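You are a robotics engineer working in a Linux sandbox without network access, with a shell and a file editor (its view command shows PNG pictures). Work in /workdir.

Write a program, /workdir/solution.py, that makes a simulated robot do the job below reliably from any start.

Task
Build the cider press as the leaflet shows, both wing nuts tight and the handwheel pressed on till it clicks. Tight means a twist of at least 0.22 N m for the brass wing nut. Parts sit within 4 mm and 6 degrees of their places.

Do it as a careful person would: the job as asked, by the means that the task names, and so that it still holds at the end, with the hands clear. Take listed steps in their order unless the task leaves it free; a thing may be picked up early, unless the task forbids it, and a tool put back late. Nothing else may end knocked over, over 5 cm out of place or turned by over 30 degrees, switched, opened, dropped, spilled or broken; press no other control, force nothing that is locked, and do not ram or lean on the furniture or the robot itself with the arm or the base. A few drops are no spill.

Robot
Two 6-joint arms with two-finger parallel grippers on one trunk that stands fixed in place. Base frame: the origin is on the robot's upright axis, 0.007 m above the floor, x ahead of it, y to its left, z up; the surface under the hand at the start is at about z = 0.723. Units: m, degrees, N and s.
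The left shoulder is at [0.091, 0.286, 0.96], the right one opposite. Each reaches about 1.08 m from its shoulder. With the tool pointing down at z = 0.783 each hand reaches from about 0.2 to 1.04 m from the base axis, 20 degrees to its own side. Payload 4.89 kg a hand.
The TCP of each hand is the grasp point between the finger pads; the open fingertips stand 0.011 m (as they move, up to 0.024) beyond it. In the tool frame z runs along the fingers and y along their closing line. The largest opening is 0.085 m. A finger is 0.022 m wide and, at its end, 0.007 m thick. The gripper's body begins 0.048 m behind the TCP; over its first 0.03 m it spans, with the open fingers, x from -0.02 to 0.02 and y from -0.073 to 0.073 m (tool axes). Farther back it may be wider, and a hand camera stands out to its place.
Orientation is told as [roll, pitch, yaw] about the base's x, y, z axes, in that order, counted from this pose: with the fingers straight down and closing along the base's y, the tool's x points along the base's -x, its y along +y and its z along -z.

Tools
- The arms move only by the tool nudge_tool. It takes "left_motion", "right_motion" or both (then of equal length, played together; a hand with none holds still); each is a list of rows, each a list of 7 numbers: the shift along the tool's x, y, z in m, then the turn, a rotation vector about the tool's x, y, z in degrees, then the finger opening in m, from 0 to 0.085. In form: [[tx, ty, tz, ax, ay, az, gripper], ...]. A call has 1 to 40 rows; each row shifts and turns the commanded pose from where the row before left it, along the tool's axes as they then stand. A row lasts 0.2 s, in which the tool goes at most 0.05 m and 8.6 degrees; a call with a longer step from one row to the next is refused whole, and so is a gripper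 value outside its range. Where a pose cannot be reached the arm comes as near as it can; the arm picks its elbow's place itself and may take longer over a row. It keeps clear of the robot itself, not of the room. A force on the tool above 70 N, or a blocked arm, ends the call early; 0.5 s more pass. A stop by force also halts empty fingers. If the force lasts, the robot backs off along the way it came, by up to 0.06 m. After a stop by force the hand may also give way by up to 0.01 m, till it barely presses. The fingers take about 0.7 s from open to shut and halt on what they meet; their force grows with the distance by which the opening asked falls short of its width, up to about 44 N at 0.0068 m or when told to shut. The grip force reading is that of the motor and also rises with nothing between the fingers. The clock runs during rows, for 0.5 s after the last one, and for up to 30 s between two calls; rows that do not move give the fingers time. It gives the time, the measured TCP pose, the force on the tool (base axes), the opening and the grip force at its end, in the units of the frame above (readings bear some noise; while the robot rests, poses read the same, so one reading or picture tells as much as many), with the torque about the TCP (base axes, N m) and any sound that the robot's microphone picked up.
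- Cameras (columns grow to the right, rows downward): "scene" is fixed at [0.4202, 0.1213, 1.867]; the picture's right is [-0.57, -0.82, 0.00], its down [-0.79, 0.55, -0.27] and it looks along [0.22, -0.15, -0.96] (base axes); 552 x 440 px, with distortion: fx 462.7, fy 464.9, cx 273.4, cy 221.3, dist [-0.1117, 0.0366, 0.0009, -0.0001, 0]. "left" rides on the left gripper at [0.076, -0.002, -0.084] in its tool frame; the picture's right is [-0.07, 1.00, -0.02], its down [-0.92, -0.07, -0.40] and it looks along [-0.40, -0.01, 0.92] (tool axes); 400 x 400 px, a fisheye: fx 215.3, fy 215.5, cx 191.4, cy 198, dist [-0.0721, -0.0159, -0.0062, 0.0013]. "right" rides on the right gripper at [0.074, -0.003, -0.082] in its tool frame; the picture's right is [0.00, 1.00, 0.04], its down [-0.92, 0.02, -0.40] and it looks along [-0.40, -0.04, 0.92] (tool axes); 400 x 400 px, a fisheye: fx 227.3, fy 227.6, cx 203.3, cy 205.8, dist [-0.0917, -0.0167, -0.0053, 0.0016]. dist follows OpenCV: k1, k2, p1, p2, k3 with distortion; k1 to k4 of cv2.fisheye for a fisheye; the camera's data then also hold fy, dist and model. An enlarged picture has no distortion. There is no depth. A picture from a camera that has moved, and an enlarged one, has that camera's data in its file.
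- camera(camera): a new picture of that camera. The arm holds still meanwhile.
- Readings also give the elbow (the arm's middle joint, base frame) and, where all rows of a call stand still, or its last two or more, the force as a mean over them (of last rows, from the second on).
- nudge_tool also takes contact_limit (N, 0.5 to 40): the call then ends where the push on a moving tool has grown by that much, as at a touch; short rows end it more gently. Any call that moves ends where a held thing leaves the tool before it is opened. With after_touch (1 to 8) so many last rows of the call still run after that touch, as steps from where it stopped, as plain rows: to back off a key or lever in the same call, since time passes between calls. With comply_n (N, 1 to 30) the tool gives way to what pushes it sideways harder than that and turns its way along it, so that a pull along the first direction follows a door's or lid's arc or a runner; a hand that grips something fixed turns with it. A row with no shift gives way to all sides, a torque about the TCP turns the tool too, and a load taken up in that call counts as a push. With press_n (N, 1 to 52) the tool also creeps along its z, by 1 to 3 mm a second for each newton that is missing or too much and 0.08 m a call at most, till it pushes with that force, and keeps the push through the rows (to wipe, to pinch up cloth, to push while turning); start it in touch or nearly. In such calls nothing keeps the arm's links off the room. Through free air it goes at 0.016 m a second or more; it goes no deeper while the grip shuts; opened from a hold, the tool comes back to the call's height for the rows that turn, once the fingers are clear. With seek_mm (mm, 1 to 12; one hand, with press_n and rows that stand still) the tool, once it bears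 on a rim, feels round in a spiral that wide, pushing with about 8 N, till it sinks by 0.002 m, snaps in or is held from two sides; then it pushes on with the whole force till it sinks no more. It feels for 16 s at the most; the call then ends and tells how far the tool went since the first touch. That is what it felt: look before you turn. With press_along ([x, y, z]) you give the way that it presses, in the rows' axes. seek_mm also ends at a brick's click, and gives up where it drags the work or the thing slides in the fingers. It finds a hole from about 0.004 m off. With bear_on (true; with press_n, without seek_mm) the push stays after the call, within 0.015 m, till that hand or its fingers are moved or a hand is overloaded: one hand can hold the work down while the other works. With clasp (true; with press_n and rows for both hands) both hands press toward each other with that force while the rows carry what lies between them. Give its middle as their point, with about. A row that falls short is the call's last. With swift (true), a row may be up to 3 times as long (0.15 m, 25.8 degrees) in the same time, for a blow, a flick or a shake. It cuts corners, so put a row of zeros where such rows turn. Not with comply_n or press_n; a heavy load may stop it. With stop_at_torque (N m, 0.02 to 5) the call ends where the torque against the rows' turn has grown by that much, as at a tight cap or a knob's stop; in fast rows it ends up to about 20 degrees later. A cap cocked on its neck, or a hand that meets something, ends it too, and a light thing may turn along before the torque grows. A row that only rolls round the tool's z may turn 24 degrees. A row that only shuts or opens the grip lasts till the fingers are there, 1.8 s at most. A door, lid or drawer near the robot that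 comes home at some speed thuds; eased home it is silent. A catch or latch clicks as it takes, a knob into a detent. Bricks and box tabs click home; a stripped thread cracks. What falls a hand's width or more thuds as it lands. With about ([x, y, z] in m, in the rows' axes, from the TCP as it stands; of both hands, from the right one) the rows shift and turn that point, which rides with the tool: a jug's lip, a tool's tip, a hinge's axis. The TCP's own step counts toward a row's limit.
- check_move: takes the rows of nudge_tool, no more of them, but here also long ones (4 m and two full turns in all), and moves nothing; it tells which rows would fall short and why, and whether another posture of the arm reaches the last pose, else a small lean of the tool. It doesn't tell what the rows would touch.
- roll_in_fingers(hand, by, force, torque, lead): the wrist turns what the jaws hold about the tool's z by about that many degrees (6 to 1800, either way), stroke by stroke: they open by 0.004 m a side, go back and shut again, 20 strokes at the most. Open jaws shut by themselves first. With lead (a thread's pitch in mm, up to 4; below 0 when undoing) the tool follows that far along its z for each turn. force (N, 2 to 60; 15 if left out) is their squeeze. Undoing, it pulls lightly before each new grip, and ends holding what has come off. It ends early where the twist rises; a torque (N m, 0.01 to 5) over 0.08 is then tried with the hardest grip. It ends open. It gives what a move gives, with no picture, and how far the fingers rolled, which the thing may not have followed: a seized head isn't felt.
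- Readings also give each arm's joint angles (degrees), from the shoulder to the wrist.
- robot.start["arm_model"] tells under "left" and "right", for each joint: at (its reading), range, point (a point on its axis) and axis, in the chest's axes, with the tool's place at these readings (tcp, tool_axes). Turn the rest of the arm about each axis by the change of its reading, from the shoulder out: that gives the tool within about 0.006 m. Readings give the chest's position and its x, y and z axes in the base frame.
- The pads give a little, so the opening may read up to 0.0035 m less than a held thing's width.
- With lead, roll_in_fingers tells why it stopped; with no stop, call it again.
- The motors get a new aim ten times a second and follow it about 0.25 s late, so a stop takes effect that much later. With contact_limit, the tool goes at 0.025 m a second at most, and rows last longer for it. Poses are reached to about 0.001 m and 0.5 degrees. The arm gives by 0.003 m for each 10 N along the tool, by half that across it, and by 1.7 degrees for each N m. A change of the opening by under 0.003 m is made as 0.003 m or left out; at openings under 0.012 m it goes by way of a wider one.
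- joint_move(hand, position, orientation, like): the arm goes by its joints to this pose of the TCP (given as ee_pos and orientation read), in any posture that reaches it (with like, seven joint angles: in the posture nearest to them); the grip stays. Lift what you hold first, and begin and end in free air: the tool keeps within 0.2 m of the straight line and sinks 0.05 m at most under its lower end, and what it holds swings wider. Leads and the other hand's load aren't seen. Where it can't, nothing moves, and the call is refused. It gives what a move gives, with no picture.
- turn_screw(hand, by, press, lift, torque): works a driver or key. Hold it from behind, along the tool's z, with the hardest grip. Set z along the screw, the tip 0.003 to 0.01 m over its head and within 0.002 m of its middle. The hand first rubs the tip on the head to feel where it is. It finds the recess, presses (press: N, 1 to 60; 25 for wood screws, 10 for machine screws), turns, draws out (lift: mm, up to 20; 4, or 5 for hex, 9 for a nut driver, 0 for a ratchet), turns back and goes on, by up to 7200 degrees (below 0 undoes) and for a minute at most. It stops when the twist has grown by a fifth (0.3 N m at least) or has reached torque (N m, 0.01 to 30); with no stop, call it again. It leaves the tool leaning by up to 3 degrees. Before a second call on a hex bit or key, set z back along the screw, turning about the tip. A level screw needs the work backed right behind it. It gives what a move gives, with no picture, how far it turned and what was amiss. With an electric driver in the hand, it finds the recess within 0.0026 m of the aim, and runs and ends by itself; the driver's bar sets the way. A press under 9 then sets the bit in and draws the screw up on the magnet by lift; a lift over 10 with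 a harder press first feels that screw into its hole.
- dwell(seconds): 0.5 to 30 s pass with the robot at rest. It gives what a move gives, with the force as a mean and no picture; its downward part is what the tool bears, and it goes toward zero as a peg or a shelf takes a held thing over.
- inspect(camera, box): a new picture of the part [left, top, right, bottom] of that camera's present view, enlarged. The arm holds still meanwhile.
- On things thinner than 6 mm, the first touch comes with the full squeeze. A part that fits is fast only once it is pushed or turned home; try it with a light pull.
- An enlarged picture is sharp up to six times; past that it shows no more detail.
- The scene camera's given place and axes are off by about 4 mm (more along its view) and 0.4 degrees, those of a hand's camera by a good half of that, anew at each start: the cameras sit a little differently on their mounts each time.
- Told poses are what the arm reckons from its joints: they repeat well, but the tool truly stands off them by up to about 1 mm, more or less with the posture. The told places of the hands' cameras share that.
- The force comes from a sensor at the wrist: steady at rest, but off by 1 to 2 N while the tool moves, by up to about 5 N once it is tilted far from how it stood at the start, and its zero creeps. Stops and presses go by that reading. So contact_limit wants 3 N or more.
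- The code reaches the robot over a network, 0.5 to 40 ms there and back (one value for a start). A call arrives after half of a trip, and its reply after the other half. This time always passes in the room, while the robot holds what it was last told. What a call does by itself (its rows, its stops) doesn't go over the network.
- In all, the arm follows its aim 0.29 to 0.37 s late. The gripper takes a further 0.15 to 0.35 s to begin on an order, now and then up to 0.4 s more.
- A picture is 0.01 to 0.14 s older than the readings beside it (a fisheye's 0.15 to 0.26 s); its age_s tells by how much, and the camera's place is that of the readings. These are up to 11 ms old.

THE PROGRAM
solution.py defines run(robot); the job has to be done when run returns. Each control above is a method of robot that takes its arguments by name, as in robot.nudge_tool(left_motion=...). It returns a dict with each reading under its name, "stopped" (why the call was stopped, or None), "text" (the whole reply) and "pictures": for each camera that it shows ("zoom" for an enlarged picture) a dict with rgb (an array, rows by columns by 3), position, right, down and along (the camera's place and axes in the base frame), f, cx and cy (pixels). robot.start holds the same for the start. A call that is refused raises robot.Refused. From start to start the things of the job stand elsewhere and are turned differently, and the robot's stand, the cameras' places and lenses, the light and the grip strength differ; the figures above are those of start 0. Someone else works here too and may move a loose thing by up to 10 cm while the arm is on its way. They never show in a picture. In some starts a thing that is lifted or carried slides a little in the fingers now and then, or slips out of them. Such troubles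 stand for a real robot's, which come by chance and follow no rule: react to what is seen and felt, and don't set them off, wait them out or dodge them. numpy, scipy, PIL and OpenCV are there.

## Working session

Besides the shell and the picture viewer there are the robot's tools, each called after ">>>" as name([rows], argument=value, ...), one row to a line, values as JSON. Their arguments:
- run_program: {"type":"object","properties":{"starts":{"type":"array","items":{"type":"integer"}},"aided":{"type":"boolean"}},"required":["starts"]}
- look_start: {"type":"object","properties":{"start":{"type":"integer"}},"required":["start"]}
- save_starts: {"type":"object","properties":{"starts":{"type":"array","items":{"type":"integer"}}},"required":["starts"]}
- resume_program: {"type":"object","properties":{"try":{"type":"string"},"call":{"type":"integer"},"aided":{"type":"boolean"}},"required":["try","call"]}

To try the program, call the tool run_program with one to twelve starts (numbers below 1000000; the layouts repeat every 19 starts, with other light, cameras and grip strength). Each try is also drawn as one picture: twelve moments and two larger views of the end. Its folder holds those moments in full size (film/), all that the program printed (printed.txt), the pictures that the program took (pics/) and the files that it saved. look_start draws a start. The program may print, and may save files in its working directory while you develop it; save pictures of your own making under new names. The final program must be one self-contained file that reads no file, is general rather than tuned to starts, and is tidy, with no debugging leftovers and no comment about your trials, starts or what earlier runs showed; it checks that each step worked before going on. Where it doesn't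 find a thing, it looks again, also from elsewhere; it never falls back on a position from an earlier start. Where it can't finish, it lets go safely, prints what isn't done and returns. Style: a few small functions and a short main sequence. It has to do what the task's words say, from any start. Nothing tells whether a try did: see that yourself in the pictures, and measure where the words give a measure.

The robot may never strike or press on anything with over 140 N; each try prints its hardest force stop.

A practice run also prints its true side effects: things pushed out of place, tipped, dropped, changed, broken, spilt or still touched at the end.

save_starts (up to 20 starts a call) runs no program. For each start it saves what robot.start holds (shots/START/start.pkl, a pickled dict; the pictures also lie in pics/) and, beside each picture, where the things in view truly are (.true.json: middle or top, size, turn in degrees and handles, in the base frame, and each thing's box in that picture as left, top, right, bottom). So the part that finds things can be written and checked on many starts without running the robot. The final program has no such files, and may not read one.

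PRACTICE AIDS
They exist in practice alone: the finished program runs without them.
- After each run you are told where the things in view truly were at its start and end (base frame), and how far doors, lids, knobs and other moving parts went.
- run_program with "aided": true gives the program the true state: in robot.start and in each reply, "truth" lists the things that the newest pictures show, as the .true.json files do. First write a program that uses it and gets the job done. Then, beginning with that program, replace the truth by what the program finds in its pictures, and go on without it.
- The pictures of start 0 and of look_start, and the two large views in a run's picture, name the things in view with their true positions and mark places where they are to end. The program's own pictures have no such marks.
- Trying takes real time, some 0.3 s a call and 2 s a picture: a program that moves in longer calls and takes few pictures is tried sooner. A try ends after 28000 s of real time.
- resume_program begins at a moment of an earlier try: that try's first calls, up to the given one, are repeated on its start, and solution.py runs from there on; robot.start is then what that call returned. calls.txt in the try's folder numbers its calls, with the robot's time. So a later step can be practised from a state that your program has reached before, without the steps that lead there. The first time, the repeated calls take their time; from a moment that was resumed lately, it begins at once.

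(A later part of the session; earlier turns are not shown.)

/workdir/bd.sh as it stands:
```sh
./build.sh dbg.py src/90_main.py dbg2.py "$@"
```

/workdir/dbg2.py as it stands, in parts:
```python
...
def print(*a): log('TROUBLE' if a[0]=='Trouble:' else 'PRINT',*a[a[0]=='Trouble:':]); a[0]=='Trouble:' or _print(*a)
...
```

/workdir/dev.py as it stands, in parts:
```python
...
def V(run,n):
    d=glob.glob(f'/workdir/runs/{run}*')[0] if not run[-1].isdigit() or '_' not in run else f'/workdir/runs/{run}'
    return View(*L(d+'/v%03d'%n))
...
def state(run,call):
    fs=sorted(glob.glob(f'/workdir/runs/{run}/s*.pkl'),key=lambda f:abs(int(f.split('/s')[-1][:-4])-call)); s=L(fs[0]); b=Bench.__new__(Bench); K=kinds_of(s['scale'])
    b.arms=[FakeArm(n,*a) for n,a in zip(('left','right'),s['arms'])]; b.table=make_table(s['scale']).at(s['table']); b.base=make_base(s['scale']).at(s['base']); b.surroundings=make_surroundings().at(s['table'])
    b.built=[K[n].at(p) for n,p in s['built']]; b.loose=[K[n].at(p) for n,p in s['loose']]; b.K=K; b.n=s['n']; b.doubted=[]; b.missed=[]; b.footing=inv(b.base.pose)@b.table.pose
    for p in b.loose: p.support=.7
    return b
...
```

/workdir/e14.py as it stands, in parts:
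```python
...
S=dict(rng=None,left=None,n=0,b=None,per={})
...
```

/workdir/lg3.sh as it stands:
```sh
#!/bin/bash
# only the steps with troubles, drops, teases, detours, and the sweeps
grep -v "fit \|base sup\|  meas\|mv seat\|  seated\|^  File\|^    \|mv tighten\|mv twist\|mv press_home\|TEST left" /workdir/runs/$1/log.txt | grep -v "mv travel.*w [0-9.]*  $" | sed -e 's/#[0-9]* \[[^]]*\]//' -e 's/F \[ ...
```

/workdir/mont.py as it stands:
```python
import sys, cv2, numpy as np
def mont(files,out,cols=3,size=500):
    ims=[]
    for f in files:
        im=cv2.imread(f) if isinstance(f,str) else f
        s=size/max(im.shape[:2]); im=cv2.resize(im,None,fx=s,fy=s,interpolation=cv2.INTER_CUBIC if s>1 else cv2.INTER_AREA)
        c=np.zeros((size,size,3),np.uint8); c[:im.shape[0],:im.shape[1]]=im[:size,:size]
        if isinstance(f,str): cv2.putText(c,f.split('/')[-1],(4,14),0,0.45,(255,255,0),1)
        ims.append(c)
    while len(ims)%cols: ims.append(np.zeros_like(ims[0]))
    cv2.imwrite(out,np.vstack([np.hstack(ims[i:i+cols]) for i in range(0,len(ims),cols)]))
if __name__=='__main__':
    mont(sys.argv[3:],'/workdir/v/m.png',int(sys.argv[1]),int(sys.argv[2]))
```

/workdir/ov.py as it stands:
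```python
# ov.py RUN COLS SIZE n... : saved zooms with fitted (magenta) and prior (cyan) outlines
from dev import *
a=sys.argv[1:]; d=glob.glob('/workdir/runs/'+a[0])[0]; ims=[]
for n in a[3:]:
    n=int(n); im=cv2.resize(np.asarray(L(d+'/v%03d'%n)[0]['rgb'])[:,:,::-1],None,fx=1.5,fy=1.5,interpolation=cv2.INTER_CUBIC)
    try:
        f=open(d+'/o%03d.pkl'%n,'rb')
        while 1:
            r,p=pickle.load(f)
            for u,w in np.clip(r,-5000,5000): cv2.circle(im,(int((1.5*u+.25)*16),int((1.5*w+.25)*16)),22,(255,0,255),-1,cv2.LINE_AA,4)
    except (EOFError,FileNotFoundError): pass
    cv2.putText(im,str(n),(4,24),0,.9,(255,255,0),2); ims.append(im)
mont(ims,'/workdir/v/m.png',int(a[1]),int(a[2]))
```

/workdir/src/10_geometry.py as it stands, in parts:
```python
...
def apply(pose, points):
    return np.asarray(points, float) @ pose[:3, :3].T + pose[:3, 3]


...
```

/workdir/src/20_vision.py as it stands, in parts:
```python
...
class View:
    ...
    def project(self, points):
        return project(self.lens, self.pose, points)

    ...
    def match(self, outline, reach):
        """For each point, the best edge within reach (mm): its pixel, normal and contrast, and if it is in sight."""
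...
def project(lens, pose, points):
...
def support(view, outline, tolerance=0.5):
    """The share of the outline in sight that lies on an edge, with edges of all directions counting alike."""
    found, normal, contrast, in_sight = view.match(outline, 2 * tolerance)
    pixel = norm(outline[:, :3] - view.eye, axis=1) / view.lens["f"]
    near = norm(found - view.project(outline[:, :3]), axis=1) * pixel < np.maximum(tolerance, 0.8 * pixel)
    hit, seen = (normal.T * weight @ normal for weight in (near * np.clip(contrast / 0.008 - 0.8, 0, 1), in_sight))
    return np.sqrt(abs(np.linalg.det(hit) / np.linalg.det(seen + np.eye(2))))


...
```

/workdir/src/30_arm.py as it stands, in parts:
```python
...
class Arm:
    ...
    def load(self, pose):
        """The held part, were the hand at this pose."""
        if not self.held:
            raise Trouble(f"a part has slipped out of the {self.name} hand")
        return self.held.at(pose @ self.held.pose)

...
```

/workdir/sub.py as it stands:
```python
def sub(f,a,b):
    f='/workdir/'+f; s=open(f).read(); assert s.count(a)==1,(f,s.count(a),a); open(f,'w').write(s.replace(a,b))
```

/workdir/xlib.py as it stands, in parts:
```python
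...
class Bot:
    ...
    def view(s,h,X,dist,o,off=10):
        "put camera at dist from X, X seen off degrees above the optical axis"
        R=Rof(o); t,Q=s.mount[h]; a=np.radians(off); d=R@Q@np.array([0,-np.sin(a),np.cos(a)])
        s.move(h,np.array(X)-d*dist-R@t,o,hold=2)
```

>>> run_program(starts=[133,134,135,136,137,138,139,140,141,142,143,144])

```text
start 133: the program ran to its end; ended at 1866 s after 723 calls; force stops 0; side effects: none; picture: runs/035_start133/film.png
truly, at the start (base frame, m): drain plate middle [0.847, 0.181, 0.748], turned -119.0 degrees; black foot hoop middle [0.875, 0.337, 0.751], turned -79.0 degrees; steel top hoop middle [0.83, -0.452, 0.742], turned -153.0 degrees; screw beam middle [0.894, -0.01, 0.78], turned -84.0 degrees; oak stave middle [0.672, 0.188, 0.786], turned 89.0 degrees; oak stave middle [0.673, 0.24, 0.786], turned 88.0 degrees; oak stave middle [0.657, 0.306, 0.786], turned -87.0 degrees; oak stave middle [0.71, 0.194, 0.786], turned -107.0 degrees; oak stave middle [0.713, 0.252, 0.786], turned 76.0 degrees; oak stave middle [0.717, 0.318, 0.786], turned 82.0 degrees; oak stave middle [0.637, -0.205, 0.786], turned 93.0 degrees; oak stave middle [0.641, -0.273, 0.786], turned 92.0 degrees; oak stave middle [0.658, -0.329, 0.786], turned 89.0 degrees; oak stave middle [0.719, -0.229, 0.786], turned 90.0 degrees; oak stave middle [0.718, -0.272, 0.786], turned 85.0 degrees; oak stave middle [0.717, -0.34, 0.786], turned 92.0 degrees
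truly, at the end (base frame, m): drain plate middle [0.735, -0.014, 0.766], turned -120.0 degrees; black foot hoop middle [0.735, -0.012, 0.77], turned -125.0 degrees; steel top hoop middle [0.735, -0.015, 0.85], turned -83.0 degrees; screw beam middle [0.734, -0.013, 0.909], turned -91.0 degrees; oak stave middle [0.694, -0.052, 0.804], turned -46.0 degrees; oak stave middle [0.751, 0.041, 0.804], turned -16.0 degrees; oak stave middle [0.721, 0.041, 0.804], turned 14.0 degrees; oak stave middle [0.789, 0.0, 0.804], turned -76.0 degrees; oak stave middle [0.776, 0.026, 0.804], turned 133.0 degrees; oak stave middle [0.719, -0.068, 0.804], turned -16.0 degrees; oak stave middle [0.679, -0.027, 0.804], turned 103.0 degrees; oak stave middle [0.696, 0.027, 0.804], turned -137.0 degrees; oak stave middle [0.681, 0.003, 0.804], turned -106.0 degrees; oak stave middle [0.773, -0.055, 0.804], turned -136.0 degrees; oak stave middle [0.789, -0.03, 0.804], turned -106.0 degrees; oak stave middle [0.748, -0.069, 0.804], turned -166.0 degrees
The press is built.

start 134: the program ran to its end; ended at 1852 s after 711 calls; force stops 0; side effects: none; picture: runs/035_start134/film.png
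truly, at the start (base frame, m): drain plate middle [0.909, 0.45, 0.748], turned 53.0 degrees; black foot hoop middle [0.8, 0.584, 0.752], turned -47.0 degrees; steel top hoop middle [0.882, -0.18, 0.743], turned 95.0 degrees; screw beam middle [0.939, 0.197, 0.78], turned 98.0 degrees; oak stave middle [0.712, 0.373, 0.786], turned 89.0 degrees; oak stave middle [0.73, 0.423, 0.786], turned 97.0 degrees; oak stave middle [0.713, 0.489, 0.786], turned 89.0 degrees; oak stave middle [0.752, 0.376, 0.786], turned 80.0 degrees; oak stave middle [0.77, 0.43, 0.786], turned 89.0 degrees; oak stave middle [0.745, 0.487, 0.786], turned 72.0 degrees; oak stave middle [0.706, -0.022, 0.786], turned -93.0 degrees; oak stave middle [0.706, -0.08, 0.786], turned 89.0 degrees; oak stave middle [0.705, -0.138, 0.786], turned 90.0 degrees; oak stave middle [0.771, 0.006, 0.786], turned 71.0 degrees; oak stave middle [0.742, -0.071, 0.786], turned 102.0 degrees; oak stave middle [0.74, -0.146, 0.786], turned 78.0 degrees
truly, at the end (base frame, m): drain plate middle [0.776, 0.175, 0.767], turned 22.0 degrees; black foot hoop middle [0.776, 0.175, 0.77], turned -107.0 degrees; steel top hoop middle [0.775, 0.175, 0.85], turned 77.0 degrees; screw beam middle [0.776, 0.174, 0.908], turned 89.0 degrees; oak stave middle [0.737, 0.215, 0.804], turned 45.0 degrees; oak stave middle [0.763, 0.229, 0.804], turned 14.0 degrees; oak stave middle [0.737, 0.136, 0.804], turned -46.0 degrees; oak stave middle [0.83, 0.189, 0.804], turned 104.0 degrees; oak stave middle [0.816, 0.214, 0.804], turned 134.0 degrees; oak stave middle [0.722, 0.161, 0.804], turned -76.0 degrees; oak stave middle [0.815, 0.135, 0.804], turned -136.0 degrees; oak stave middle [0.723, 0.19, 0.804], turned -105.0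 degrees; oak stave middle [0.762, 0.121, 0.804], turned 164.0 degrees; oak stave middle [0.83, 0.159, 0.804], turned -105.0 degrees; oak stave middle [0.791, 0.228, 0.804], turned 164.0 degrees; oak stave middle [0.79, 0.12, 0.804], turned 15.0 degrees
The press is built.

start 135: the program ran to its end; ended at 1960 s after 799 calls; force stops 0; side effects: none; picture: runs/035_start135/film.png
truly, at the start (base frame, m): drain plate middle [0.953, 0.299, 0.76], turned -19.0 degrees; black foot hoop middle [0.975, 0.492, 0.761], turned -54.0 degrees; steel top hoop middle [0.947, -0.233, 0.755], turned 35.0 degrees; screw beam middle [0.963, 0.056, 0.791], turned 49.0 degrees; oak stave middle [0.761, 0.263, 0.797], turned -93.0 degrees; oak stave middle [0.743, 0.326, 0.797], turned -107.0 degrees; oak stave middle [0.77, 0.386, 0.797], turned -92.0 degrees; oak stave middle [0.801, 0.255, 0.797], turned 85.0 degrees; oak stave middle [0.799, 0.326, 0.797], turned 84.0 degrees; oak stave middle [0.811, 0.393, 0.797], turned 84.0 degrees; oak stave middle [0.731, -0.134, 0.797], turned 86.0 degrees; oak stave middle [0.728, -0.175, 0.797], turned -97.0 degrees; oak stave middle [0.718, -0.257, 0.797], turned 99.0 degrees; oak stave middle [0.788, -0.123, 0.797], turned 86.0 degrees; oak stave middle [0.757, -0.171, 0.797], turned 96.0 degrees; oak stave middle [0.779, -0.235, 0.797], turned 86.0 degrees
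truly, at the end (base frame, m): drain plate middle [0.812, 0.068, 0.778], turned -39.0 degrees; black foot hoop middle [0.811, 0.067, 0.781], turned -72.0 degrees; steel top hoop middle [0.812, 0.067, 0.858], turned 64.0 degrees; screw beam middle [0.812, 0.066, 0.915], turned 86.0 degrees; oak stave middle [0.863, 0.049, 0.814], turned 71.0 degrees; oak stave middle [0.761, 0.085, 0.814], turned -109.0 degrees; oak stave middle [0.802, 0.121, 0.814], turned -169.0 degrees; oak stave middle [0.853, 0.103, 0.814], turned -49.0 degrees; oak stave middle [0.83, 0.119, 0.814], turned -19.0 degrees; oak stave middle [0.865, 0.077, 0.814], turned 101.0 degrees; oak stave middle [0.822, 0.014, 0.814], turned -169.0 degrees; oak stave middle [0.759, 0.057, 0.814], turned 101.0 degrees; oak stave middle [0.794, 0.016, 0.814], turned 161.0 degrees; oak stave middle [0.847, 0.026, 0.814], turned 41.0 degrees; oak stave middle [0.771, 0.032, 0.814], turned -49.0 degrees; oak stave middle [0.776, 0.108, 0.814], turned 41.0 degrees
The press is built.

start 136: the program ran to its end; ended at 1911 s after 745 calls; force stops 0; side effects: none; picture: runs/035_start136/film.png
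truly, at the start (base frame, m): drain plate middle [0.848, 0.276, 0.746], turned 165.0 degrees; black foot hoop middle [0.907, 0.444, 0.75], turned 121.0 degrees; steel top hoop middle [0.869, -0.239, 0.742], turned -21.0 degrees; screw beam middle [0.904, 0.081, 0.778], turned 99.0 degrees; oak stave middle [0.7, 0.277, 0.783], turned 85.0 degrees; oak stave middle [0.704, 0.324, 0.783], turned 87.0 degrees; oak stave middle [0.726, 0.382, 0.783], turned 87.0 degrees; oak stave middle [0.738, 0.278, 0.783], turned 76.0 degrees; oak stave middle [0.762, 0.328, 0.783], turned 87.0 degrees; oak stave middle [0.749, 0.385, 0.783], turned 94.0 degrees; oak stave middle [0.666, -0.102, 0.783], turned 86.0 degrees; oak stave middle [0.638, -0.161, 0.783], turned 82.0 degrees; oak stave middle [0.636, -0.244, 0.783], turned 81.0 degrees; oak stave middle [0.705, -0.117, 0.783], turned 87.0 degrees; oak stave middle [0.698, -0.158, 0.783], turned 97.0 degrees; oak stave middle [0.694, -0.221, 0.783], turned -91.0 degrees
truly, at the end (base frame, m): drain plate middle [0.749, 0.077, 0.764], turned 146.0 degrees; black foot hoop middle [0.748, 0.078, 0.768], turned 60.0 degrees; steel top hoop middle [0.748, 0.077, 0.846], turned 35.0 degrees; screw beam middle [0.748, 0.076, 0.904], turned 85.0 degrees; oak stave middle [0.767, 0.129, 0.801], turned -20.0 degrees; oak stave middle [0.739, 0.131, 0.801], turned 10.0 degrees; oak stave middle [0.694, 0.067, 0.801], turned -80.0 degrees; oak stave middle [0.803, 0.087, 0.801], turned 101.0 degrees; oak stave middle [0.79, 0.112, 0.801], turned 130.0 degrees; oak stave middle [0.706, 0.041, 0.801], turned -50.0 degrees; oak stave middle [0.759, 0.022, 0.801], turned -170.0 degrees; oak stave middle [0.696, 0.095, 0.801],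 turned 70.0 degrees; oak stave middle [0.73, 0.025, 0.801], turned 161.0 degrees; oak stave middle [0.801, 0.058, 0.801], turned -110.0 degrees; oak stave middle [0.784, 0.034, 0.801], turned 40.0 degrees; oak stave middle [0.713, 0.119, 0.801], turned -140.0 degrees
The press is built.

start 137: the program ran to its end; ended at 1893 s after 757 calls; force stops 0; side effects: none; picture: runs/035_start137/film.png
truly, at the start (base frame, m): drain plate middle [0.936, 0.233, 0.762], turned 140.0 degrees; black foot hoop middle [0.976, 0.469, 0.762], turned -113.0 degrees; steel top hoop middle [0.869, -0.407, 0.757], turned -43.0 degrees; screw beam middle [0.941, 0.028, 0.794], turned 86.0 degrees; oak stave middle [0.751, 0.244, 0.8], turned 84.0 degrees; oak stave middle [0.74, 0.295, 0.8], turned 86.0 degrees; oak stave middle [0.763, 0.35, 0.8], turned 84.0 degrees; oak stave middle [0.807, 0.201, 0.8], turned -85.0 degrees; oak stave middle [0.813, 0.274, 0.8], turned -94.0 degrees; oak stave middle [0.798, 0.353, 0.8], turned 80.0 degrees; oak stave middle [0.685, -0.165, 0.8], turned 103.0 degrees; oak stave middle [0.704, -0.216, 0.8], turned 84.0 degrees; oak stave middle [0.681, -0.267, 0.8], turned 83.0 degrees; oak stave middle [0.767, -0.164, 0.8], turned 85.0 degrees; oak stave middle [0.761, -0.221, 0.8], turned 84.0 degrees; oak stave middle [0.732, -0.291, 0.8], turned -93.0 degrees
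truly, at the end (base frame, m): drain plate middle [0.797, 0.031, 0.78], turned 125.0 degrees; black foot hoop middle [0.796, 0.031, 0.784], turned -128.0 degrees; steel top hoop middle [0.797, 0.031, 0.863], turned -3.0 degrees; screw beam middle [0.798, 0.03, 0.922], turned 84.0 degrees; oak stave middle [0.789, 0.087, 0.818], turned 9.0 degrees; oak stave middle [0.745, 0.051, 0.818], turned 70.0 degrees; oak stave middle [0.763, 0.075, 0.818], turned 39.0 degrees; oak stave middle [0.817, 0.084, 0.818], turned -21.0 degrees; oak stave middle [0.841, 0.066, 0.818], turned -51.0 degrees; oak stave middle [0.852, 0.04, 0.818], turned 99.0 degrees; oak stave middle [0.742, 0.023, 0.818], turned 99.0 degrees; oak stave middle [0.778, -0.021, 0.818], turned -21.0 degrees; oak stave middle [0.754, -0.004, 0.818], turned -51.0 degrees; oak stave middle [0.85, 0.011, 0.818], turned -111.0 degrees; oak stave middle [0.832, -0.012, 0.818], turned -141.0 degrees; oak stave middle [0.806, -0.023, 0.818], turned -171.0 degrees
The press is built.

start 138: the program ran to its end; ended at 2480 s after 969 calls; force stops 0; side effects: none; picture: runs/035_start138/film.png
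truly, at the start (base frame, m): drain plate middle [0.854, 0.359, 0.753], turned 42.0 degrees; black foot hoop middle [0.88, 0.552, 0.756], turned 3.0 degrees; steel top hoop middle [0.884, -0.29, 0.746], turned 76.0 degrees; screw beam middle [0.912, 0.178, 0.785], turned -75.0 degrees; oak stave middle [0.687, 0.349, 0.791], turned 95.0 degrees; oak stave middle [0.685, 0.4, 0.791], turned -89.0 degrees; oak stave middle [0.681, 0.474, 0.791], turned 92.0 degrees; oak stave middle [0.746, 0.344, 0.791], turned -86.0 degrees; oak stave middle [0.743, 0.402, 0.791], turned 93.0 degrees; oak stave middle [0.716, 0.461, 0.791], turned 103.0 degrees; oak stave middle [0.706, -0.056, 0.791], turned 93.0 degrees; oak stave middle [0.709, -0.114, 0.791], turned 93.0 degrees; oak stave middle [0.693, -0.194, 0.791], turned 105.0 degrees; oak stave middle [0.744, -0.044, 0.791], turned 78.0 degrees; oak stave middle [0.767, -0.112, 0.791], turned 93.0 degrees; oak stave middle [0.749, -0.15, 0.791], turned 111.0 degrees
truly, at the end (base frame, m): drain plate middle [0.765, 0.146, 0.772], turned 14.0 degrees; black foot hoop middle [0.764, 0.147, 0.775], turned -50.0 degrees; steel top hoop middle [0.765, 0.145, 0.855], turned 107.0 degrees; screw beam middle [0.765, 0.146, 0.914], turned -88.0 degrees; oak stave middle [0.782, 0.092, 0.809], turned 18.0 degrees; oak stave middle [0.711, 0.129, 0.809], turned 108.0 degrees; oak stave middle [0.727, 0.104, 0.809], turned 138.0 degrees; oak stave middle [0.803, 0.188, 0.809], turned 138.0 degrees; oak stave middle [0.776, 0.201, 0.809], turned -12.0 degrees; oak stave middle [0.71, 0.158, 0.809], turned 78.0 degrees; oak stave middle [0.807, 0.108, 0.809], turned 48.0 degrees; oak stave middle [0.723, 0.184, 0.809], turned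 -132.0 degrees; oak stave middle [0.753, 0.091, 0.809], turned 168.0 degrees; oak stave middle [0.819, 0.134, 0.809], turned -102.0 degrees; oak stave middle [0.818, 0.163, 0.809], turned -72.0 degrees; oak stave middle [0.748, 0.2, 0.809], turned -162.0 degrees
The press is built.

start 139: the program ran to its end; ended at 1965 s after 809 calls; force stops 0; side effects: none; picture: runs/035_start139/film.png
truly, at the start (base frame, m): drain plate middle [0.884, 0.163, 0.745], turned -151.0 degrees; black foot hoop middle [0.898, 0.368, 0.749], turned 127.0 degrees; steel top hoop middle [0.831, -0.464, 0.741], turned 74.0 degrees; screw beam middle [0.929, -0.031, 0.777], turned 84.0 degrees; oak stave middle [0.708, 0.132, 0.783], turned 85.0 degrees; oak stave middle [0.687, 0.214, 0.783], turned -86.0 degrees; oak stave middle [0.72, 0.275, 0.783], turned -97.0 degrees; oak stave middle [0.769, 0.154, 0.783], turned 86.0 degrees; oak stave middle [0.755, 0.2, 0.783], turned -93.0 degrees; oak stave middle [0.76, 0.292, 0.783], turned 97.0 degrees; oak stave middle [0.681, -0.237, 0.783], turned -91.0 degrees; oak stave middle [0.656, -0.276, 0.783], turned 85.0 degrees; oak stave middle [0.693, -0.344, 0.783], turned 84.0 degrees; oak stave middle [0.739, -0.241, 0.783], turned 86.0 degrees; oak stave middle [0.735, -0.299, 0.783], turned 86.0 degrees; oak stave middle [0.73, -0.357, 0.783], turned -96.0 degrees
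truly, at the end (base frame, m): drain plate middle [0.764, -0.044, 0.764], turned -167.0 degrees; black foot hoop middle [0.763, -0.044, 0.767], turned 78.0 degrees; steel top hoop middle [0.763, -0.045, 0.847], turned 99.0 degrees; screw beam middle [0.764, -0.045, 0.906], turned 86.0 degrees; oak stave middle [0.782, 0.009, 0.802], turned -19.0 degrees; oak stave middle [0.753, 0.011, 0.802], turned 11.0 degrees; oak stave middle [0.721, -0.081, 0.802], turned 131.0 degrees; oak stave middle [0.8, -0.086, 0.802], turned 41.0 degrees; oak stave middle [0.819, -0.034, 0.802], turned 101.0 degrees; oak stave middle [0.806, -0.008, 0.802], turned -49.0 degrees; oak stave middle [0.709, -0.055, 0.802], turned 101.0 degrees; oak stave middle [0.711, -0.025, 0.802], turned 71.0 degrees; oak stave middle [0.727, -0.002, 0.802], turned 41.0 degrees; oak stave middle [0.817, -0.062, 0.802], turned -109.0 degrees; oak stave middle [0.774, -0.1, 0.802], turned 11.0 degrees; oak stave middle [0.746, -0.097, 0.802], turned -19.0 degrees
The press is built.

start 140: the program ran to its end; ended at 2060 s after 818 calls; force stops 0; side effects: none; picture: runs/035_start140/film.png
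truly, at the start (base frame, m): drain plate middle [0.975, 0.256, 0.764], turned -168.0 degrees; black foot hoop middle [1.002, 0.409, 0.767], turned -110.0 degrees; steel top hoop middle [0.941, -0.298, 0.759], turned -64.0 degrees; screw beam middle [1.014, 0.03, 0.794], turned -77.0 degrees; oak stave middle [0.81, 0.269, 0.8], turned 86.0 degrees; oak stave middle [0.815, 0.316, 0.8], turned 81.0 degrees; oak stave middle [0.804, 0.364, 0.8], turned 85.0 degrees; oak stave middle [0.858, 0.226, 0.8], turned 70.0 degrees; oak stave middle [0.871, 0.311, 0.8], turned -94.0 degrees; oak stave middle [0.87, 0.395, 0.8], turned 82.0 degrees; oak stave middle [0.756, -0.102, 0.8], turned 83.0 degrees; oak stave middle [0.766, -0.178, 0.8], turned 84.0 degrees; oak stave middle [0.741, -0.232, 0.8], turned 73.0 degrees; oak stave middle [0.825, -0.149, 0.8], turned 85.0 degrees; oak stave middle [0.822, -0.183, 0.8], turned 84.0 degrees; oak stave middle [0.79, -0.236, 0.8], turned 97.0 degrees
truly, at the end (base frame, m): drain plate middle [0.824, 0.068, 0.781], turned -128.0 degrees; black foot hoop middle [0.824, 0.067, 0.785], turned -129.0 degrees; steel top hoop middle [0.824, 0.067, 0.862], turned -84.0 degrees; screw beam middle [0.823, 0.068, 0.919], turned -96.0 degrees; oak stave middle [0.875, 0.048, 0.818], turned 69.0 degrees; oak stave middle [0.816, 0.121, 0.818], turned 9.0 degrees; oak stave middle [0.79, 0.109, 0.818], turned 39.0 degrees; oak stave middle [0.843, 0.118, 0.818], turned -21.0 degrees; oak stave middle [0.866, 0.101, 0.818], turned -51.0 degrees; oak stave middle [0.878, 0.076, 0.818], turned 99.0 degrees; oak stave middle [0.805, 0.017, 0.818], turned 159.0 degrees; oak stave middle [0.771, 0.059, 0.818], turned -81.0 degrees;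 oak stave middle [0.782, 0.033, 0.818], turned -51.0 degrees; oak stave middle [0.858, 0.025, 0.818], turned 39.0 degrees; oak stave middle [0.833, 0.014, 0.818], turned 9.0 degrees; oak stave middle [0.773, 0.086, 0.818], turned -111.0 degrees
The press is built.

start 141: the program ran to its end; ended at 1748 s after 697 calls; force stops 0; side effects: none; picture: runs/035_start141/film.png
truly, at the start (base frame, m): drain plate middle [0.911, 0.287, 0.761], turned -95.0 degrees; black foot hoop middle [1.01, 0.451, 0.761], turned -95.0 degrees; steel top hoop middle [0.886, -0.13, 0.756], turned -66.0 degrees; screw beam middle [0.964, 0.062, 0.792], turned 86.0 degrees; oak stave middle [0.739, 0.282, 0.798], turned 91.0 degrees; oak stave middle [0.738, 0.339, 0.798], turned 91.0 degrees; oak stave middle [0.738, 0.397, 0.798], turned -89.0 degrees; oak stave middle [0.796, 0.283, 0.798], turned 91.0 degrees; oak stave middle [0.775, 0.338, 0.798], turned -110.0 degrees; oak stave middle [0.794, 0.424, 0.798], turned 79.0 degrees; oak stave middle [0.744, -0.086, 0.798], turned 88.0 degrees; oak stave middle [0.745, -0.167, 0.798], turned 91.0 degrees; oak stave middle [0.746, -0.224, 0.798], turned 91.0 degrees; oak stave middle [0.801, -0.109, 0.798], turned 91.0 degrees; oak stave middle [0.785, -0.166, 0.798], turned 84.0 degrees; oak stave middle [0.785, -0.208, 0.798], turned 85.0 degrees
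truly, at the end (base frame, m): drain plate middle [0.808, 0.087, 0.779], turned -111.0 degrees; black foot hoop middle [0.808, 0.087, 0.782], turned -111.0 degrees; steel top hoop middle [0.808, 0.088, 0.861], turned -92.0 degrees; screw beam middle [0.808, 0.087, 0.919], turned 91.0 degrees; oak stave middle [0.793, 0.141, 0.816], turned -164.0 degrees; oak stave middle [0.755, 0.072, 0.816], turned -74.0 degrees; oak stave middle [0.77, 0.047, 0.816], turned 136.0 degrees; oak stave middle [0.847, 0.127, 0.816], turned -44.0 degrees; oak stave middle [0.822, 0.141, 0.816], turned 166.0 degrees; oak stave middle [0.861, 0.103, 0.816], turned 106.0 degrees; oak stave middle [0.848, 0.048, 0.816], turned 46.0 degrees; oak stave middle [0.754, 0.101, 0.816], turned 76.0 degrees; oak stave middle [0.795, 0.034, 0.816], turned -14.0 degrees; oak stave middle [0.862, 0.074, 0.816], turned 76.0 degrees; oak stave middle [0.768, 0.126, 0.816], turned 46.0 degrees; oak stave middle [0.824, 0.034, 0.816], turned 16.0 degrees
The press is built.

start 142: the program ran to its end; ended at 1790 s after 709 calls; force stops 0; side effects: none; picture: runs/035_start142/film.png
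truly, at the start (base frame, m): drain plate middle [0.863, 0.278, 0.753], turned 119.0 degrees; black foot hoop middle [0.935, 0.454, 0.757], turned -21.0 degrees; steel top hoop middle [0.872, -0.335, 0.749], turned -41.0 degrees; screw beam middle [0.927, 0.058, 0.786], turned -109.0 degrees; oak stave middle [0.728, 0.286, 0.792], turned 84.0 degrees; oak stave middle [0.733, 0.33, 0.792], turned 84.0 degrees; oak stave middle [0.756, 0.393, 0.792], turned 85.0 degrees; oak stave middle [0.758, 0.274, 0.792], turned 72.0 degrees; oak stave middle [0.793, 0.338, 0.792], turned 84.0 degrees; oak stave middle [0.815, 0.393, 0.792], turned 85.0 degrees; oak stave middle [0.688, -0.115, 0.792], turned -92.0 degrees; oak stave middle [0.682, -0.174, 0.792], turned 84.0 degrees; oak stave middle [0.676, -0.232, 0.792], turned -93.0 degrees; oak stave middle [0.731, -0.109, 0.792], turned 82.0 degrees; oak stave middle [0.741, -0.18, 0.792], turned 81.0 degrees; oak stave middle [0.707, -0.242, 0.792], turned -81.0 degrees
truly, at the end (base frame, m): drain plate middle [0.777, 0.078, 0.772], turned 70.0 degrees; black foot hoop middle [0.776, 0.079, 0.776], turned -72.0 degrees; steel top hoop middle [0.777, 0.078, 0.857], turned -30.0 degrees; screw beam middle [0.776, 0.078, 0.916], turned -96.0 degrees; oak stave middle [0.786, 0.022, 0.81], turned 10.0 degrees; oak stave middle [0.768, 0.134, 0.81], turned 9.0 degrees; oak stave middle [0.796, 0.132, 0.81], turned -21.0 degrees; oak stave middle [0.74, 0.122, 0.81], turned 39.0 degrees; oak stave middle [0.833, 0.088, 0.81], turned 99.0 degrees; oak stave middle [0.82, 0.115, 0.81], turned 129.0 degrees; oak stave middle [0.723, 0.098, 0.81], turned -110.0 degrees; oak stave middle [0.757, 0.025, 0.81], turned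 159.0 degrees; oak stave middle [0.733, 0.042, 0.81], turned 130.0 degrees; oak stave middle [0.83, 0.059, 0.81], turned -111.0 degrees; oak stave middle [0.813, 0.035, 0.81], turned -140.0 degrees; oak stave middle [0.72, 0.069, 0.81], turned -80.0 degrees
The press is built.

start 143: the program ran to its end; ended at 1889 s after 744 calls; force stops 0; side effects: none; picture: runs/035_start143/film.png
truly, at the start (base frame, m): drain plate middle [0.897, 0.167, 0.764], turned 54.0 degrees; black foot hoop middle [0.905, 0.365, 0.764], turned 79.0 degrees; steel top hoop middle [0.724, -0.497, 0.756], turned -134.0 degrees; screw beam middle [0.915, -0.052, 0.795], turned 64.0 degrees; oak stave middle [0.724, 0.138, 0.801], turned 84.0 degrees; oak stave middle [0.715, 0.219, 0.801], turned 81.0 degrees; oak stave middle [0.735, 0.251, 0.801], turned 81.0 degrees; oak stave middle [0.757, 0.134, 0.801], turned 75.0 degrees; oak stave middle [0.786, 0.189, 0.801], turned 84.0 degrees; oak stave middle [0.772, 0.249, 0.801], turned 95.0 degrees; oak stave middle [0.685, -0.247, 0.801], turned 87.0 degrees; oak stave middle [0.679, -0.303, 0.801], turned 84.0 degrees; oak stave middle [0.656, -0.355, 0.801], turned 87.0 degrees; oak stave middle [0.741, -0.253, 0.801], turned 84.0 degrees; oak stave middle [0.753, -0.304, 0.801], turned 81.0 degrees; oak stave middle [0.729, -0.385, 0.801], turned -91.0 degrees
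truly, at the end (base frame, m): drain plate middle [0.77, -0.061, 0.782], turned 36.0 degrees; black foot hoop middle [0.769, -0.062, 0.785], turned 23.0 degrees; steel top hoop middle [0.77, -0.061, 0.863], turned -80.0 degrees; screw beam middle [0.77, -0.061, 0.92], turned 84.0 degrees; oak stave middle [0.728, -0.095, 0.818], turned -51.0 degrees; oak stave middle [0.761, -0.007, 0.818], turned 9.0 degrees; oak stave middle [0.751, -0.113, 0.818], turned -21.0 degrees; oak stave middle [0.79, -0.01, 0.818], turned -21.0 degrees; oak stave middle [0.824, -0.052, 0.818], turned -81.0 degrees; oak stave middle [0.813, -0.027, 0.818], turned 129.0 degrees; oak stave middle [0.716, -0.07, 0.818], turned -81.0 degrees; oak stave middle [0.736, -0.019, 0.818], turned 39.0 degrees; oak stave middle [0.719, -0.042, 0.818], turned -111.0 degrees; oak stave middle [0.805, -0.103, 0.818], turned -141.0 degrees; oak stave middle [0.821, -0.081, 0.818], turned -111.0 degrees; oak stave middle [0.779, -0.115, 0.818], turned 9.0 degrees
The press is built.

start 144: the program ran to its end; ended at 1901 s after 737 calls; force stops 0; side effects: none; picture: runs/035_start144/film.png
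truly, at the start (base frame, m): drain plate middle [0.819, 0.331, 0.75], turned 57.0 degrees; black foot hoop middle [0.905, 0.505, 0.753], turned 97.0 degrees; steel top hoop middle [0.905, -0.197, 0.746], turned -166.0 degrees; screw beam middle [0.86, 0.132, 0.782], turned -105.0 degrees; oak stave middle [0.64, 0.344, 0.788], turned 96.0 degrees; oak stave middle [0.637, 0.389, 0.788], turned 94.0 degrees; oak stave middle [0.633, 0.447, 0.788], turned 94.0 degrees; oak stave middle [0.699, 0.316, 0.788], turned 94.0 degrees; oak stave middle [0.712, 0.388, 0.788], turned 90.0 degrees; oak stave middle [0.691, 0.45, 0.788], turned 94.0 degrees; oak stave middle [0.665, -0.033, 0.788], turned 110.0 degrees; oak stave middle [0.652, -0.098, 0.788], turned 101.0 degrees; oak stave middle [0.664, -0.203, 0.788], turned 77.0 degrees; oak stave middle [0.724, -0.056, 0.788], turned 94.0 degrees; oak stave middle [0.728, -0.102, 0.788], turned -86.0 degrees; oak stave middle [0.732, -0.17, 0.788], turned 94.0 degrees
truly, at the end (base frame, m): drain plate middle [0.721, 0.14, 0.768], turned 46.0 degrees; black foot hoop middle [0.721, 0.14, 0.772], turned 105.0 degrees; steel top hoop middle [0.721, 0.14, 0.851], turned -141.0 degrees; screw beam middle [0.721, 0.14, 0.909], turned 94.0 degrees; oak stave middle [0.71, 0.086, 0.806], turned 169.0 degrees; oak stave middle [0.668, 0.123, 0.806], turned -71.0 degrees; oak stave middle [0.685, 0.098, 0.806], turned -40.0 degrees; oak stave middle [0.703, 0.193, 0.806], turned -161.0 degrees; oak stave middle [0.732, 0.195, 0.806], turned -11.0 degrees; oak stave middle [0.679, 0.176, 0.806], turned 49.0 degrees; oak stave middle [0.763, 0.104, 0.806], turned 49.0 degrees; oak stave middle [0.739, 0.088, 0.806], turned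 -161.0 degrees; oak stave middle [0.667, 0.151, 0.806], turned 79.0 degrees; oak stave middle [0.773, 0.158, 0.806], turned 109.0 degrees; oak stave middle [0.757, 0.183, 0.806], turned 139.0 degrees; oak stave middle [0.776, 0.129, 0.806], turned 79.0 degrees
The press is built.
```

```bash
cd /workdir; for s in $(seq 133 144); do f=runs/035_start$s/log.txt; echo -n "$s: Tz "; grep "mv twist_home" $f | awk '{for(i=1;i<=NF;i++) if($i=="Tz") printf "%s ",$(i+1)}'; echo -n "snap $(grep -c snap $f) crack $(grep -c crack $f) slips $(grep -c 'TROUBLE.*left the tool' $f) | "; grep TROUBLE $f | grep -v "left the tool" | cut -c9-60 | tr '\n' ';'; echo; done; ls runs/035_start133/film | tail -4
```

```text
133: Tz 0.39 0.41 0.44 snap 1 crack 0 slips 0 | the oak stave isn't where it was;
134: Tz 0.42 0.42 snap 1 crack 0 slips 0 | 
135: Tz 0.44 0.41 snap 1 crack 0 slips 0 | the oak stave doesn't go in;
136: Tz 0.44 0.5 snap 1 crack 0 slips 1 | 
137: Tz 0.39 0.43 0.43 snap 1 crack 0 slips 0 | the screw beam isn't where it was;
138: Tz 0.43 0.41 snap 1 crack 0 slips 3 | the fingers didn't get the drain plate;
139: Tz 0.47 0.43 snap 1 crack 0 slips 2 | 
140: Tz 0.43 0.39 0.44 snap 1 crack 0 slips 0 | the fingers didn't get the wing nut;the fingers didn't get the wing nut;
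141: Tz 0.44 0.49 snap 1 crack 0 slips 0 | 
142: Tz 0.42 0.4 0.46 snap 1 crack 0 slips 0 | the wing nut isn't where it was;
143: Tz 0.43 0.39 0.42 snap 1 crack 0 slips 1 | 
144: Tz 0.45 0.42 snap 1 crack 0 slips 0 | the fingers didn't get the black foot hoop;
08_1096s.png
09_1347s.png
10_1595s.png
11_1866s.png
```

```bash
cd /workdir && cat > ends.py <<'E'
import sys,cv2,numpy as np
from mont import mont
run=sys.argv[1]; ims=[]
for s in sys.argv[2:]:
    im=cv2.imread(f'runs/{run}_start{s}/film.png'); print(im.shape) if not ims else 0
    ims.append(im)
cv2.imwrite('v/m.png',cv2.resize(ims[0],None,fx=.7,fy=.7,interpolation=cv2.INTER_AREA))
E
python3 ends.py 035 140; for s in 133 135 138 140 144; do echo == $s; ./lg3.sh 035_start$s 300 | grep "TROUBLE" ; done
```

```text
(1000, 1280, 3)
== 133
STEP 7 oak stave call 225|TROUBLE the oak stave isn't where it was|
== 135
STEP 13 oak stave call 368| exam 124 sup 0.89 tilt 0| plan right c7 w9/21 tilt 0/0 from [ -35 -241 0 -0 0 100] FINAL| take r dz -0.2 w 9.2 | set_down r dz 3.4 w 9.2 touch |TROUBLE the oak stave doesn't go in|
== 138
STEP 1 drain plate call 88| exam 40 sup 0.83 tilt 0| plan left c7 w15/27 tilt 0/0 from [101 209 0 -0 0 -16] FINAL| take l dz 0.4 w 0.0 |TROUBLE MISS|
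STEP 13 oak stave call 433| exam 149 sup 0.79 tilt 0| plan left c8 w10/22 tilt 0/0 from [-67 331 -1 0 -0 -90] FINAL| take l dz 0.3 w 9.5 | leave_edge l dz -1.3 w 0.0 the held thing left the tool|TROUBLE the left hand was stopped in row 11 (left hand): the held thing left the tool|
STEP 13 oak stave call 539| exam 184 sup 0.82 tilt 0| plan left c8 w10/22 tilt 0/0 from [ 66 330 -1 -0 0 168] FINAL| take l dz -0.0 w 9.5 | travel l dz -0.5 w 0.0 the held thing left the tool|TROUBLE the left hand was stopped in row 11 (left hand): the held thing left the tool|
STEP 15 screw beam call 641| exam 223 sup 0.72 tilt 0| plan left c7 w27/39 tilt 0/0 from [150 26 -1 -0 0 -78] FINAL| take l dz 0.0 w 27.2 | travel l dz -58.9 w 0.0 the held thing left the tool|TROUBLE the left hand was stopped in row 7 (left hand): the held thing left the tool|
== 140
STEP 16 wing nut call 456| exam 149 sup 0.85 tilt 90| plan left c25 w10/22 tilt 20/53 from [-119 266 7 -40 89 -69] [ -62 377 3 -10 24 -133]| take l dz 9.3 w 22.0 touch |TROUBLE MISS|
STEP 17 wing nut call 635| exam 186 sup 0.91 tilt 0| plan right c10 w4/16 tilt 0/0 from [ 63 -335 -0 -0 0 -7] FINAL| take r dz -0.3 w 0.0 |TROUBLE MISS|
== 144
STEP 0 black foot hoop call 66| exam 33 sup 0.81 tilt 9| plan left c12 w3/15 tilt 9/0 from [208 351 -3 12 3 158] FINAL| take l dz -0.1 w 0.0 |TROUBLE MISS|
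```

View /workdir/v/m.png

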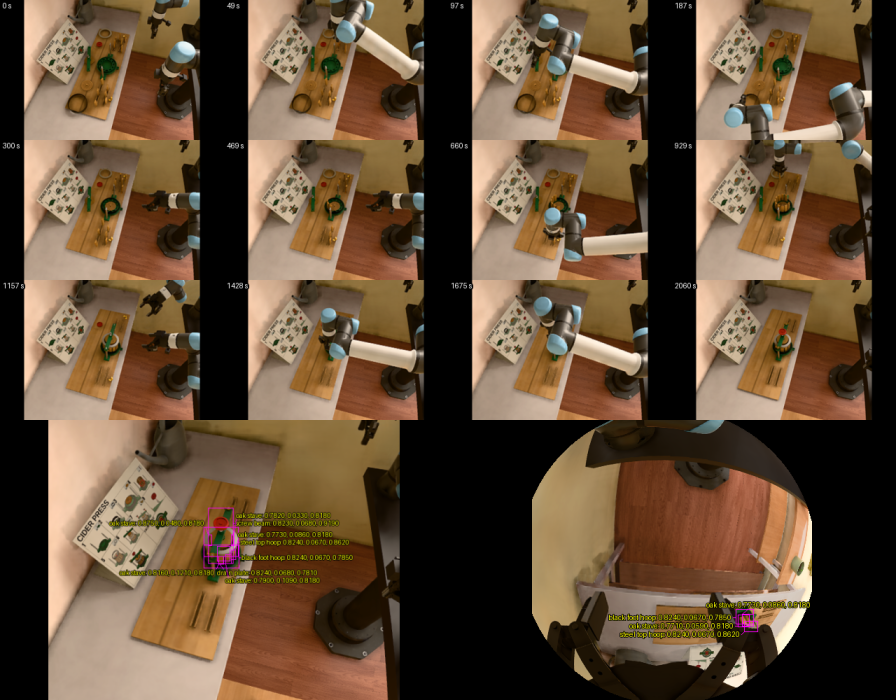

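```bash
cd /workdir && export OMP_NUM_THREADS=1 && awk '/STEP 13 oak stave call 368/,/TROUBLE/' runs/035_start135/log.txt | grep "meas\|mv seat" | cut -c1-120 | head -14; cat > t47.py <<'E'
from dev import *
ims=[]
for s in range(133,145):
    run=f'035_start{s}'; b=state(run,9999); n=max(int(f[-7:-4]) for f in glob.glob(f'runs/{run}/v*.pkl'))
    v=V(run,n); u,w=v.project(apply(b.base.pose,150*Z)[None])[0]; h=135*v.lens['f']/norm(apply(b.base.pose,150*Z)-v.eye)
    ims.append(cv2.getRectSubPix(np.asarray(v.lens['rgb'])[:,:,::-1].copy(),(int(2.2*h),int(2.2*h)),(float(u),float(w)))[::-1,::-1].copy())
mont(ims,'v/m.png',6,210)
E
python3 t47.py; python3 -c "
import json;d=json.load(open('shots/0/pics/000_scene.true.json'));print(type(d), sorted({k for t in (d if isinstance(d,list) else d['things']) for k in t}), {t['name'] for t in (d if isinstance(d,list) else d['things'])})"
```

```text
  meas 127 err [-0.8  0.5 -0.5] held [-1.1  0.   0.5 -0.   0.9  0. ] 0.83
  mv seat r #386 [770.5  32.8 870.5] dz 22.7 F [-1.1  1.7 -1.6] Tz -0.04 w 9.2 touch 
  meas 129 err [-0.7  0.4 -0.3] held [-0.5 -0.  -0.1 -0.2  1.  -0. ] 0.90
  mv seat r #392 [770.6  32.8 872.9] dz 25.5 F [-0.6  0.6  0.9] Tz 0.0 w 9.2 touch 
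  meas 131 err [-0.7  0.5 -0.6] held [ 0.3 -0.   0.2  0.4  0.1  0.1] 0.90
  mv seat r #399 [770.9  31.5 873.3] dz 25.3 F [-0.3 -0.3  1.2] Tz -0.01 w 9.2 touch 
  meas 133 err [-0.9  0.4 -0.5] held [-0.8 -0.1  0.2 -0.4  0.2 -0.1] 0.90
  mv seat r #405 [771.   33.9 873.1] dz 25.0 F [-0.5 -0.9  0.6] Tz 0.0 w 9.2 touch 
  meas 135 err [-0.6  0.6 -0.4] held [ 1.  -0.1 -0.3  0.2 -0.2 -0.1] 0.91
  mv seat r #412 [769.8  32.1 873. ] dz 25.2 F [ 0.3 -0.7  0. ] Tz 0.0 w 9.2 touch 
  meas 137 err [-0.7  0.4 -0.3] held [-0.5 -0.1  0.  -0.1  0.3  0. ] 0.90
  mv seat r #418 [771.7  32.3 873.2] dz 25.5 F [-0.8 -0.1  1.4] Tz -0.01 w 9.2 touch 
  meas 139 err [-0.9  0.5 -0.4] held [-0.1 -0.   0.2 -0.1  0.1 -0.1] 0.82
  mv seat r #425 [770.1  33.7 873. ] dz 25.1 F [-0.6  0.1  0.7] Tz -0.01 w 9.2 touch 
<class 'dict'> ['box', 'centre', 'foot_top_z', 'name', 'size', 'tilt', 'yaw'] {'oak stave', 'black foot hoop', 'drain plate', 'steel top hoop', 'screw beam'}
```

View /workdir/v/m.png

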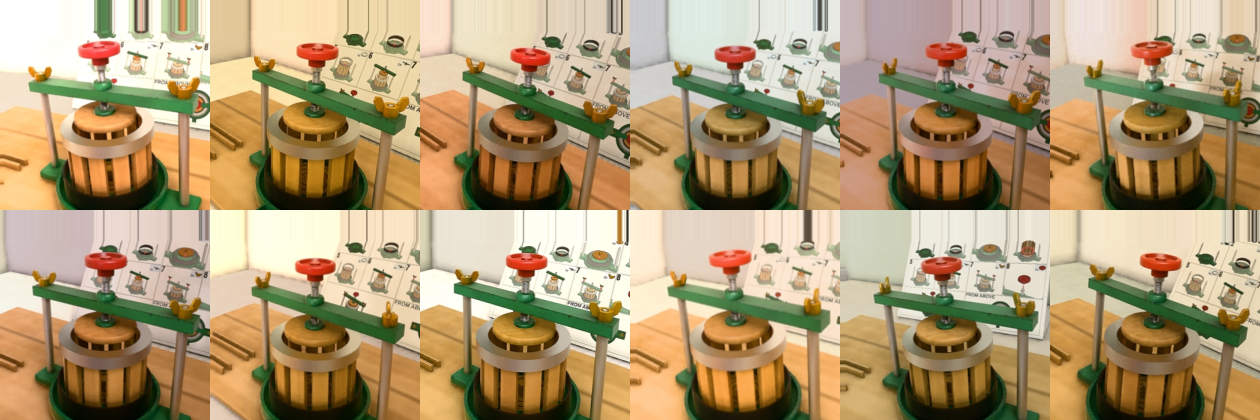

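```bash
cd /workdir && export OMP_NUM_THREADS=1 && awk '/STEP 11 oak/,/STEP 14/' runs/035_start135/log.txt | grep "meas\|mv seat\|base sup\|STEP\|seated\|plan" | cut -c1-120 | awk 'NR<=14 || NR>=31'; python3 ov.py 035_start135 2 400 129 130
```

```text
STEP 11 oak stave call 321 real 1476
 plan right c9 w9/21 tilt 5/5 spin 85/42 from [ -68. -330.   -0.   -0.   -0.  104.] FINAL
  meas 113 err [-0.4 -0.2 -0.3] held [ 0.6 -0.  -0.6  0.1  0.3 -0. ] 0.76
  mv seat r #339 [794.1  16.2 854.6] dz 8.0 F [0.4 0.3 0.1] Tz 0.02 w 9.2 touch 
  base sup 0.53 [0.2 0.2 0.1]
  seated 115 oak s sup 0.75/0.36 [-0.4  0.1  0.1  0.1 -0.1  1.5]
STEP 12 oak stave call 345 real 1556
 plan right c22 w9/16 tilt 5/5 spin 103/-74 from [ -64. -247.   -1.    0.    0.  -91.] FINAL
  meas 120 err [0.1 0.  0.2] held [ 0.7 -0.  -0.9  0.1 -0.3 -0.1] 0.75
  mv seat r #363 [758.4  58.4 854. ] dz 8.3 F [0.4 0.5 0.6] Tz -0.02 w 9.2 touch 
  base sup 0.54 [-0.  -0.  -0.1]
  seated 122 oak s sup 0.72/0.36 [ 0.3 -0.1 -0.1 -0.1 -0.2 -0.9]
STEP 13 oak stave call 368 real 1645
 plan right c7 w9/21 tilt 0/0 spin -87/72 from [ -35. -241.    0.   -0.    0.  100.] FINAL
  meas 143 err [-0.6  0.5 -0.2] held [ 0.4 -0.1 -0.3  0.2  0.2  0. ] 0.86
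  mv seat r #438 [771.7  33.  873.1] dz 25.2 F [0.5 0.9 1.1] Tz -0.01 w 9.2 touch 
  meas 145 err [-0.4  0.4 -0.1] held [-0.1  0.1 -0.1 -0.1 -0.3  0.1] 0.77
  mv seat r #444 [768.9  32.7 873.8] dz 26.2 F [-0.3  0.3 -0.2] Tz 0.0 w 9.2 touch 
  base sup 0.48 [-0.3 -0.2 -0.1]
STEP 13 oak stave call 495 real 1928
 plan right c7 w9/21 tilt 0/0 spin -1/72 from [  67. -241.   -1.    0.   -0. -167.] FINAL
  meas 170 err [-1.3  0.3 -0.4] held [-1.8 -0.1 -0.4 -0.1  0.6  0. ] 0.62
  mv seat r #511 [770.6  32.6 853.7] dz 6.9 F [0.1 0.2 0.4] Tz -0.01 w 9.2 touch 
  base sup 0.58 [0.3 0.1 0.2]
  seated 172 oak s sup 0.72/0.36 [-0.2  0.3 -0.   0.  -0.2 -2.6]
STEP 14 steel top hoop call 522 real 2008
```

View /workdir/v/m.png

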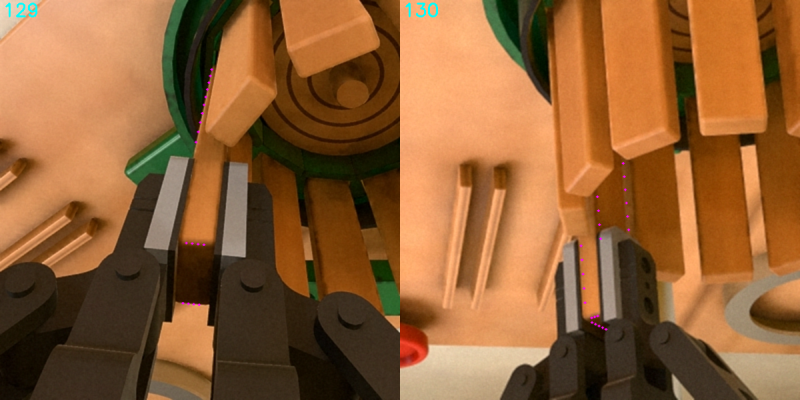

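```bash
cd /workdir && python3 - <<'E'
from sub import sub
sub('src/20_vision.py','''    found, normal, contrast, in_sight = view.match(outline, 2 * tolerance)
''','''    if not len(outline):
        return 0
    found, normal, contrast, in_sight = view.match(outline, 2 * tolerance)
''')
E
cat > e17.py <<'E'
# with e14: mostly drops of the parts other than staves
RATE={'oak stave':.06,'wing nut':.35,'black foot hoop':.6,'drain plate':.6,'steel top hoop':.7,'screw beam':.7,'handwheel':.7}; MOST=7
_fp=fit_part
def fit_part(bench,step,count):
    k='f%d'%len(bench.built); S[k]=S.get(k,0)+1
    if S[k]>7: raise RuntimeError('stuck')
    return _fp(bench,step,count)
E
./bd.sh e14.py e17.py
```

```text
(no output)
```

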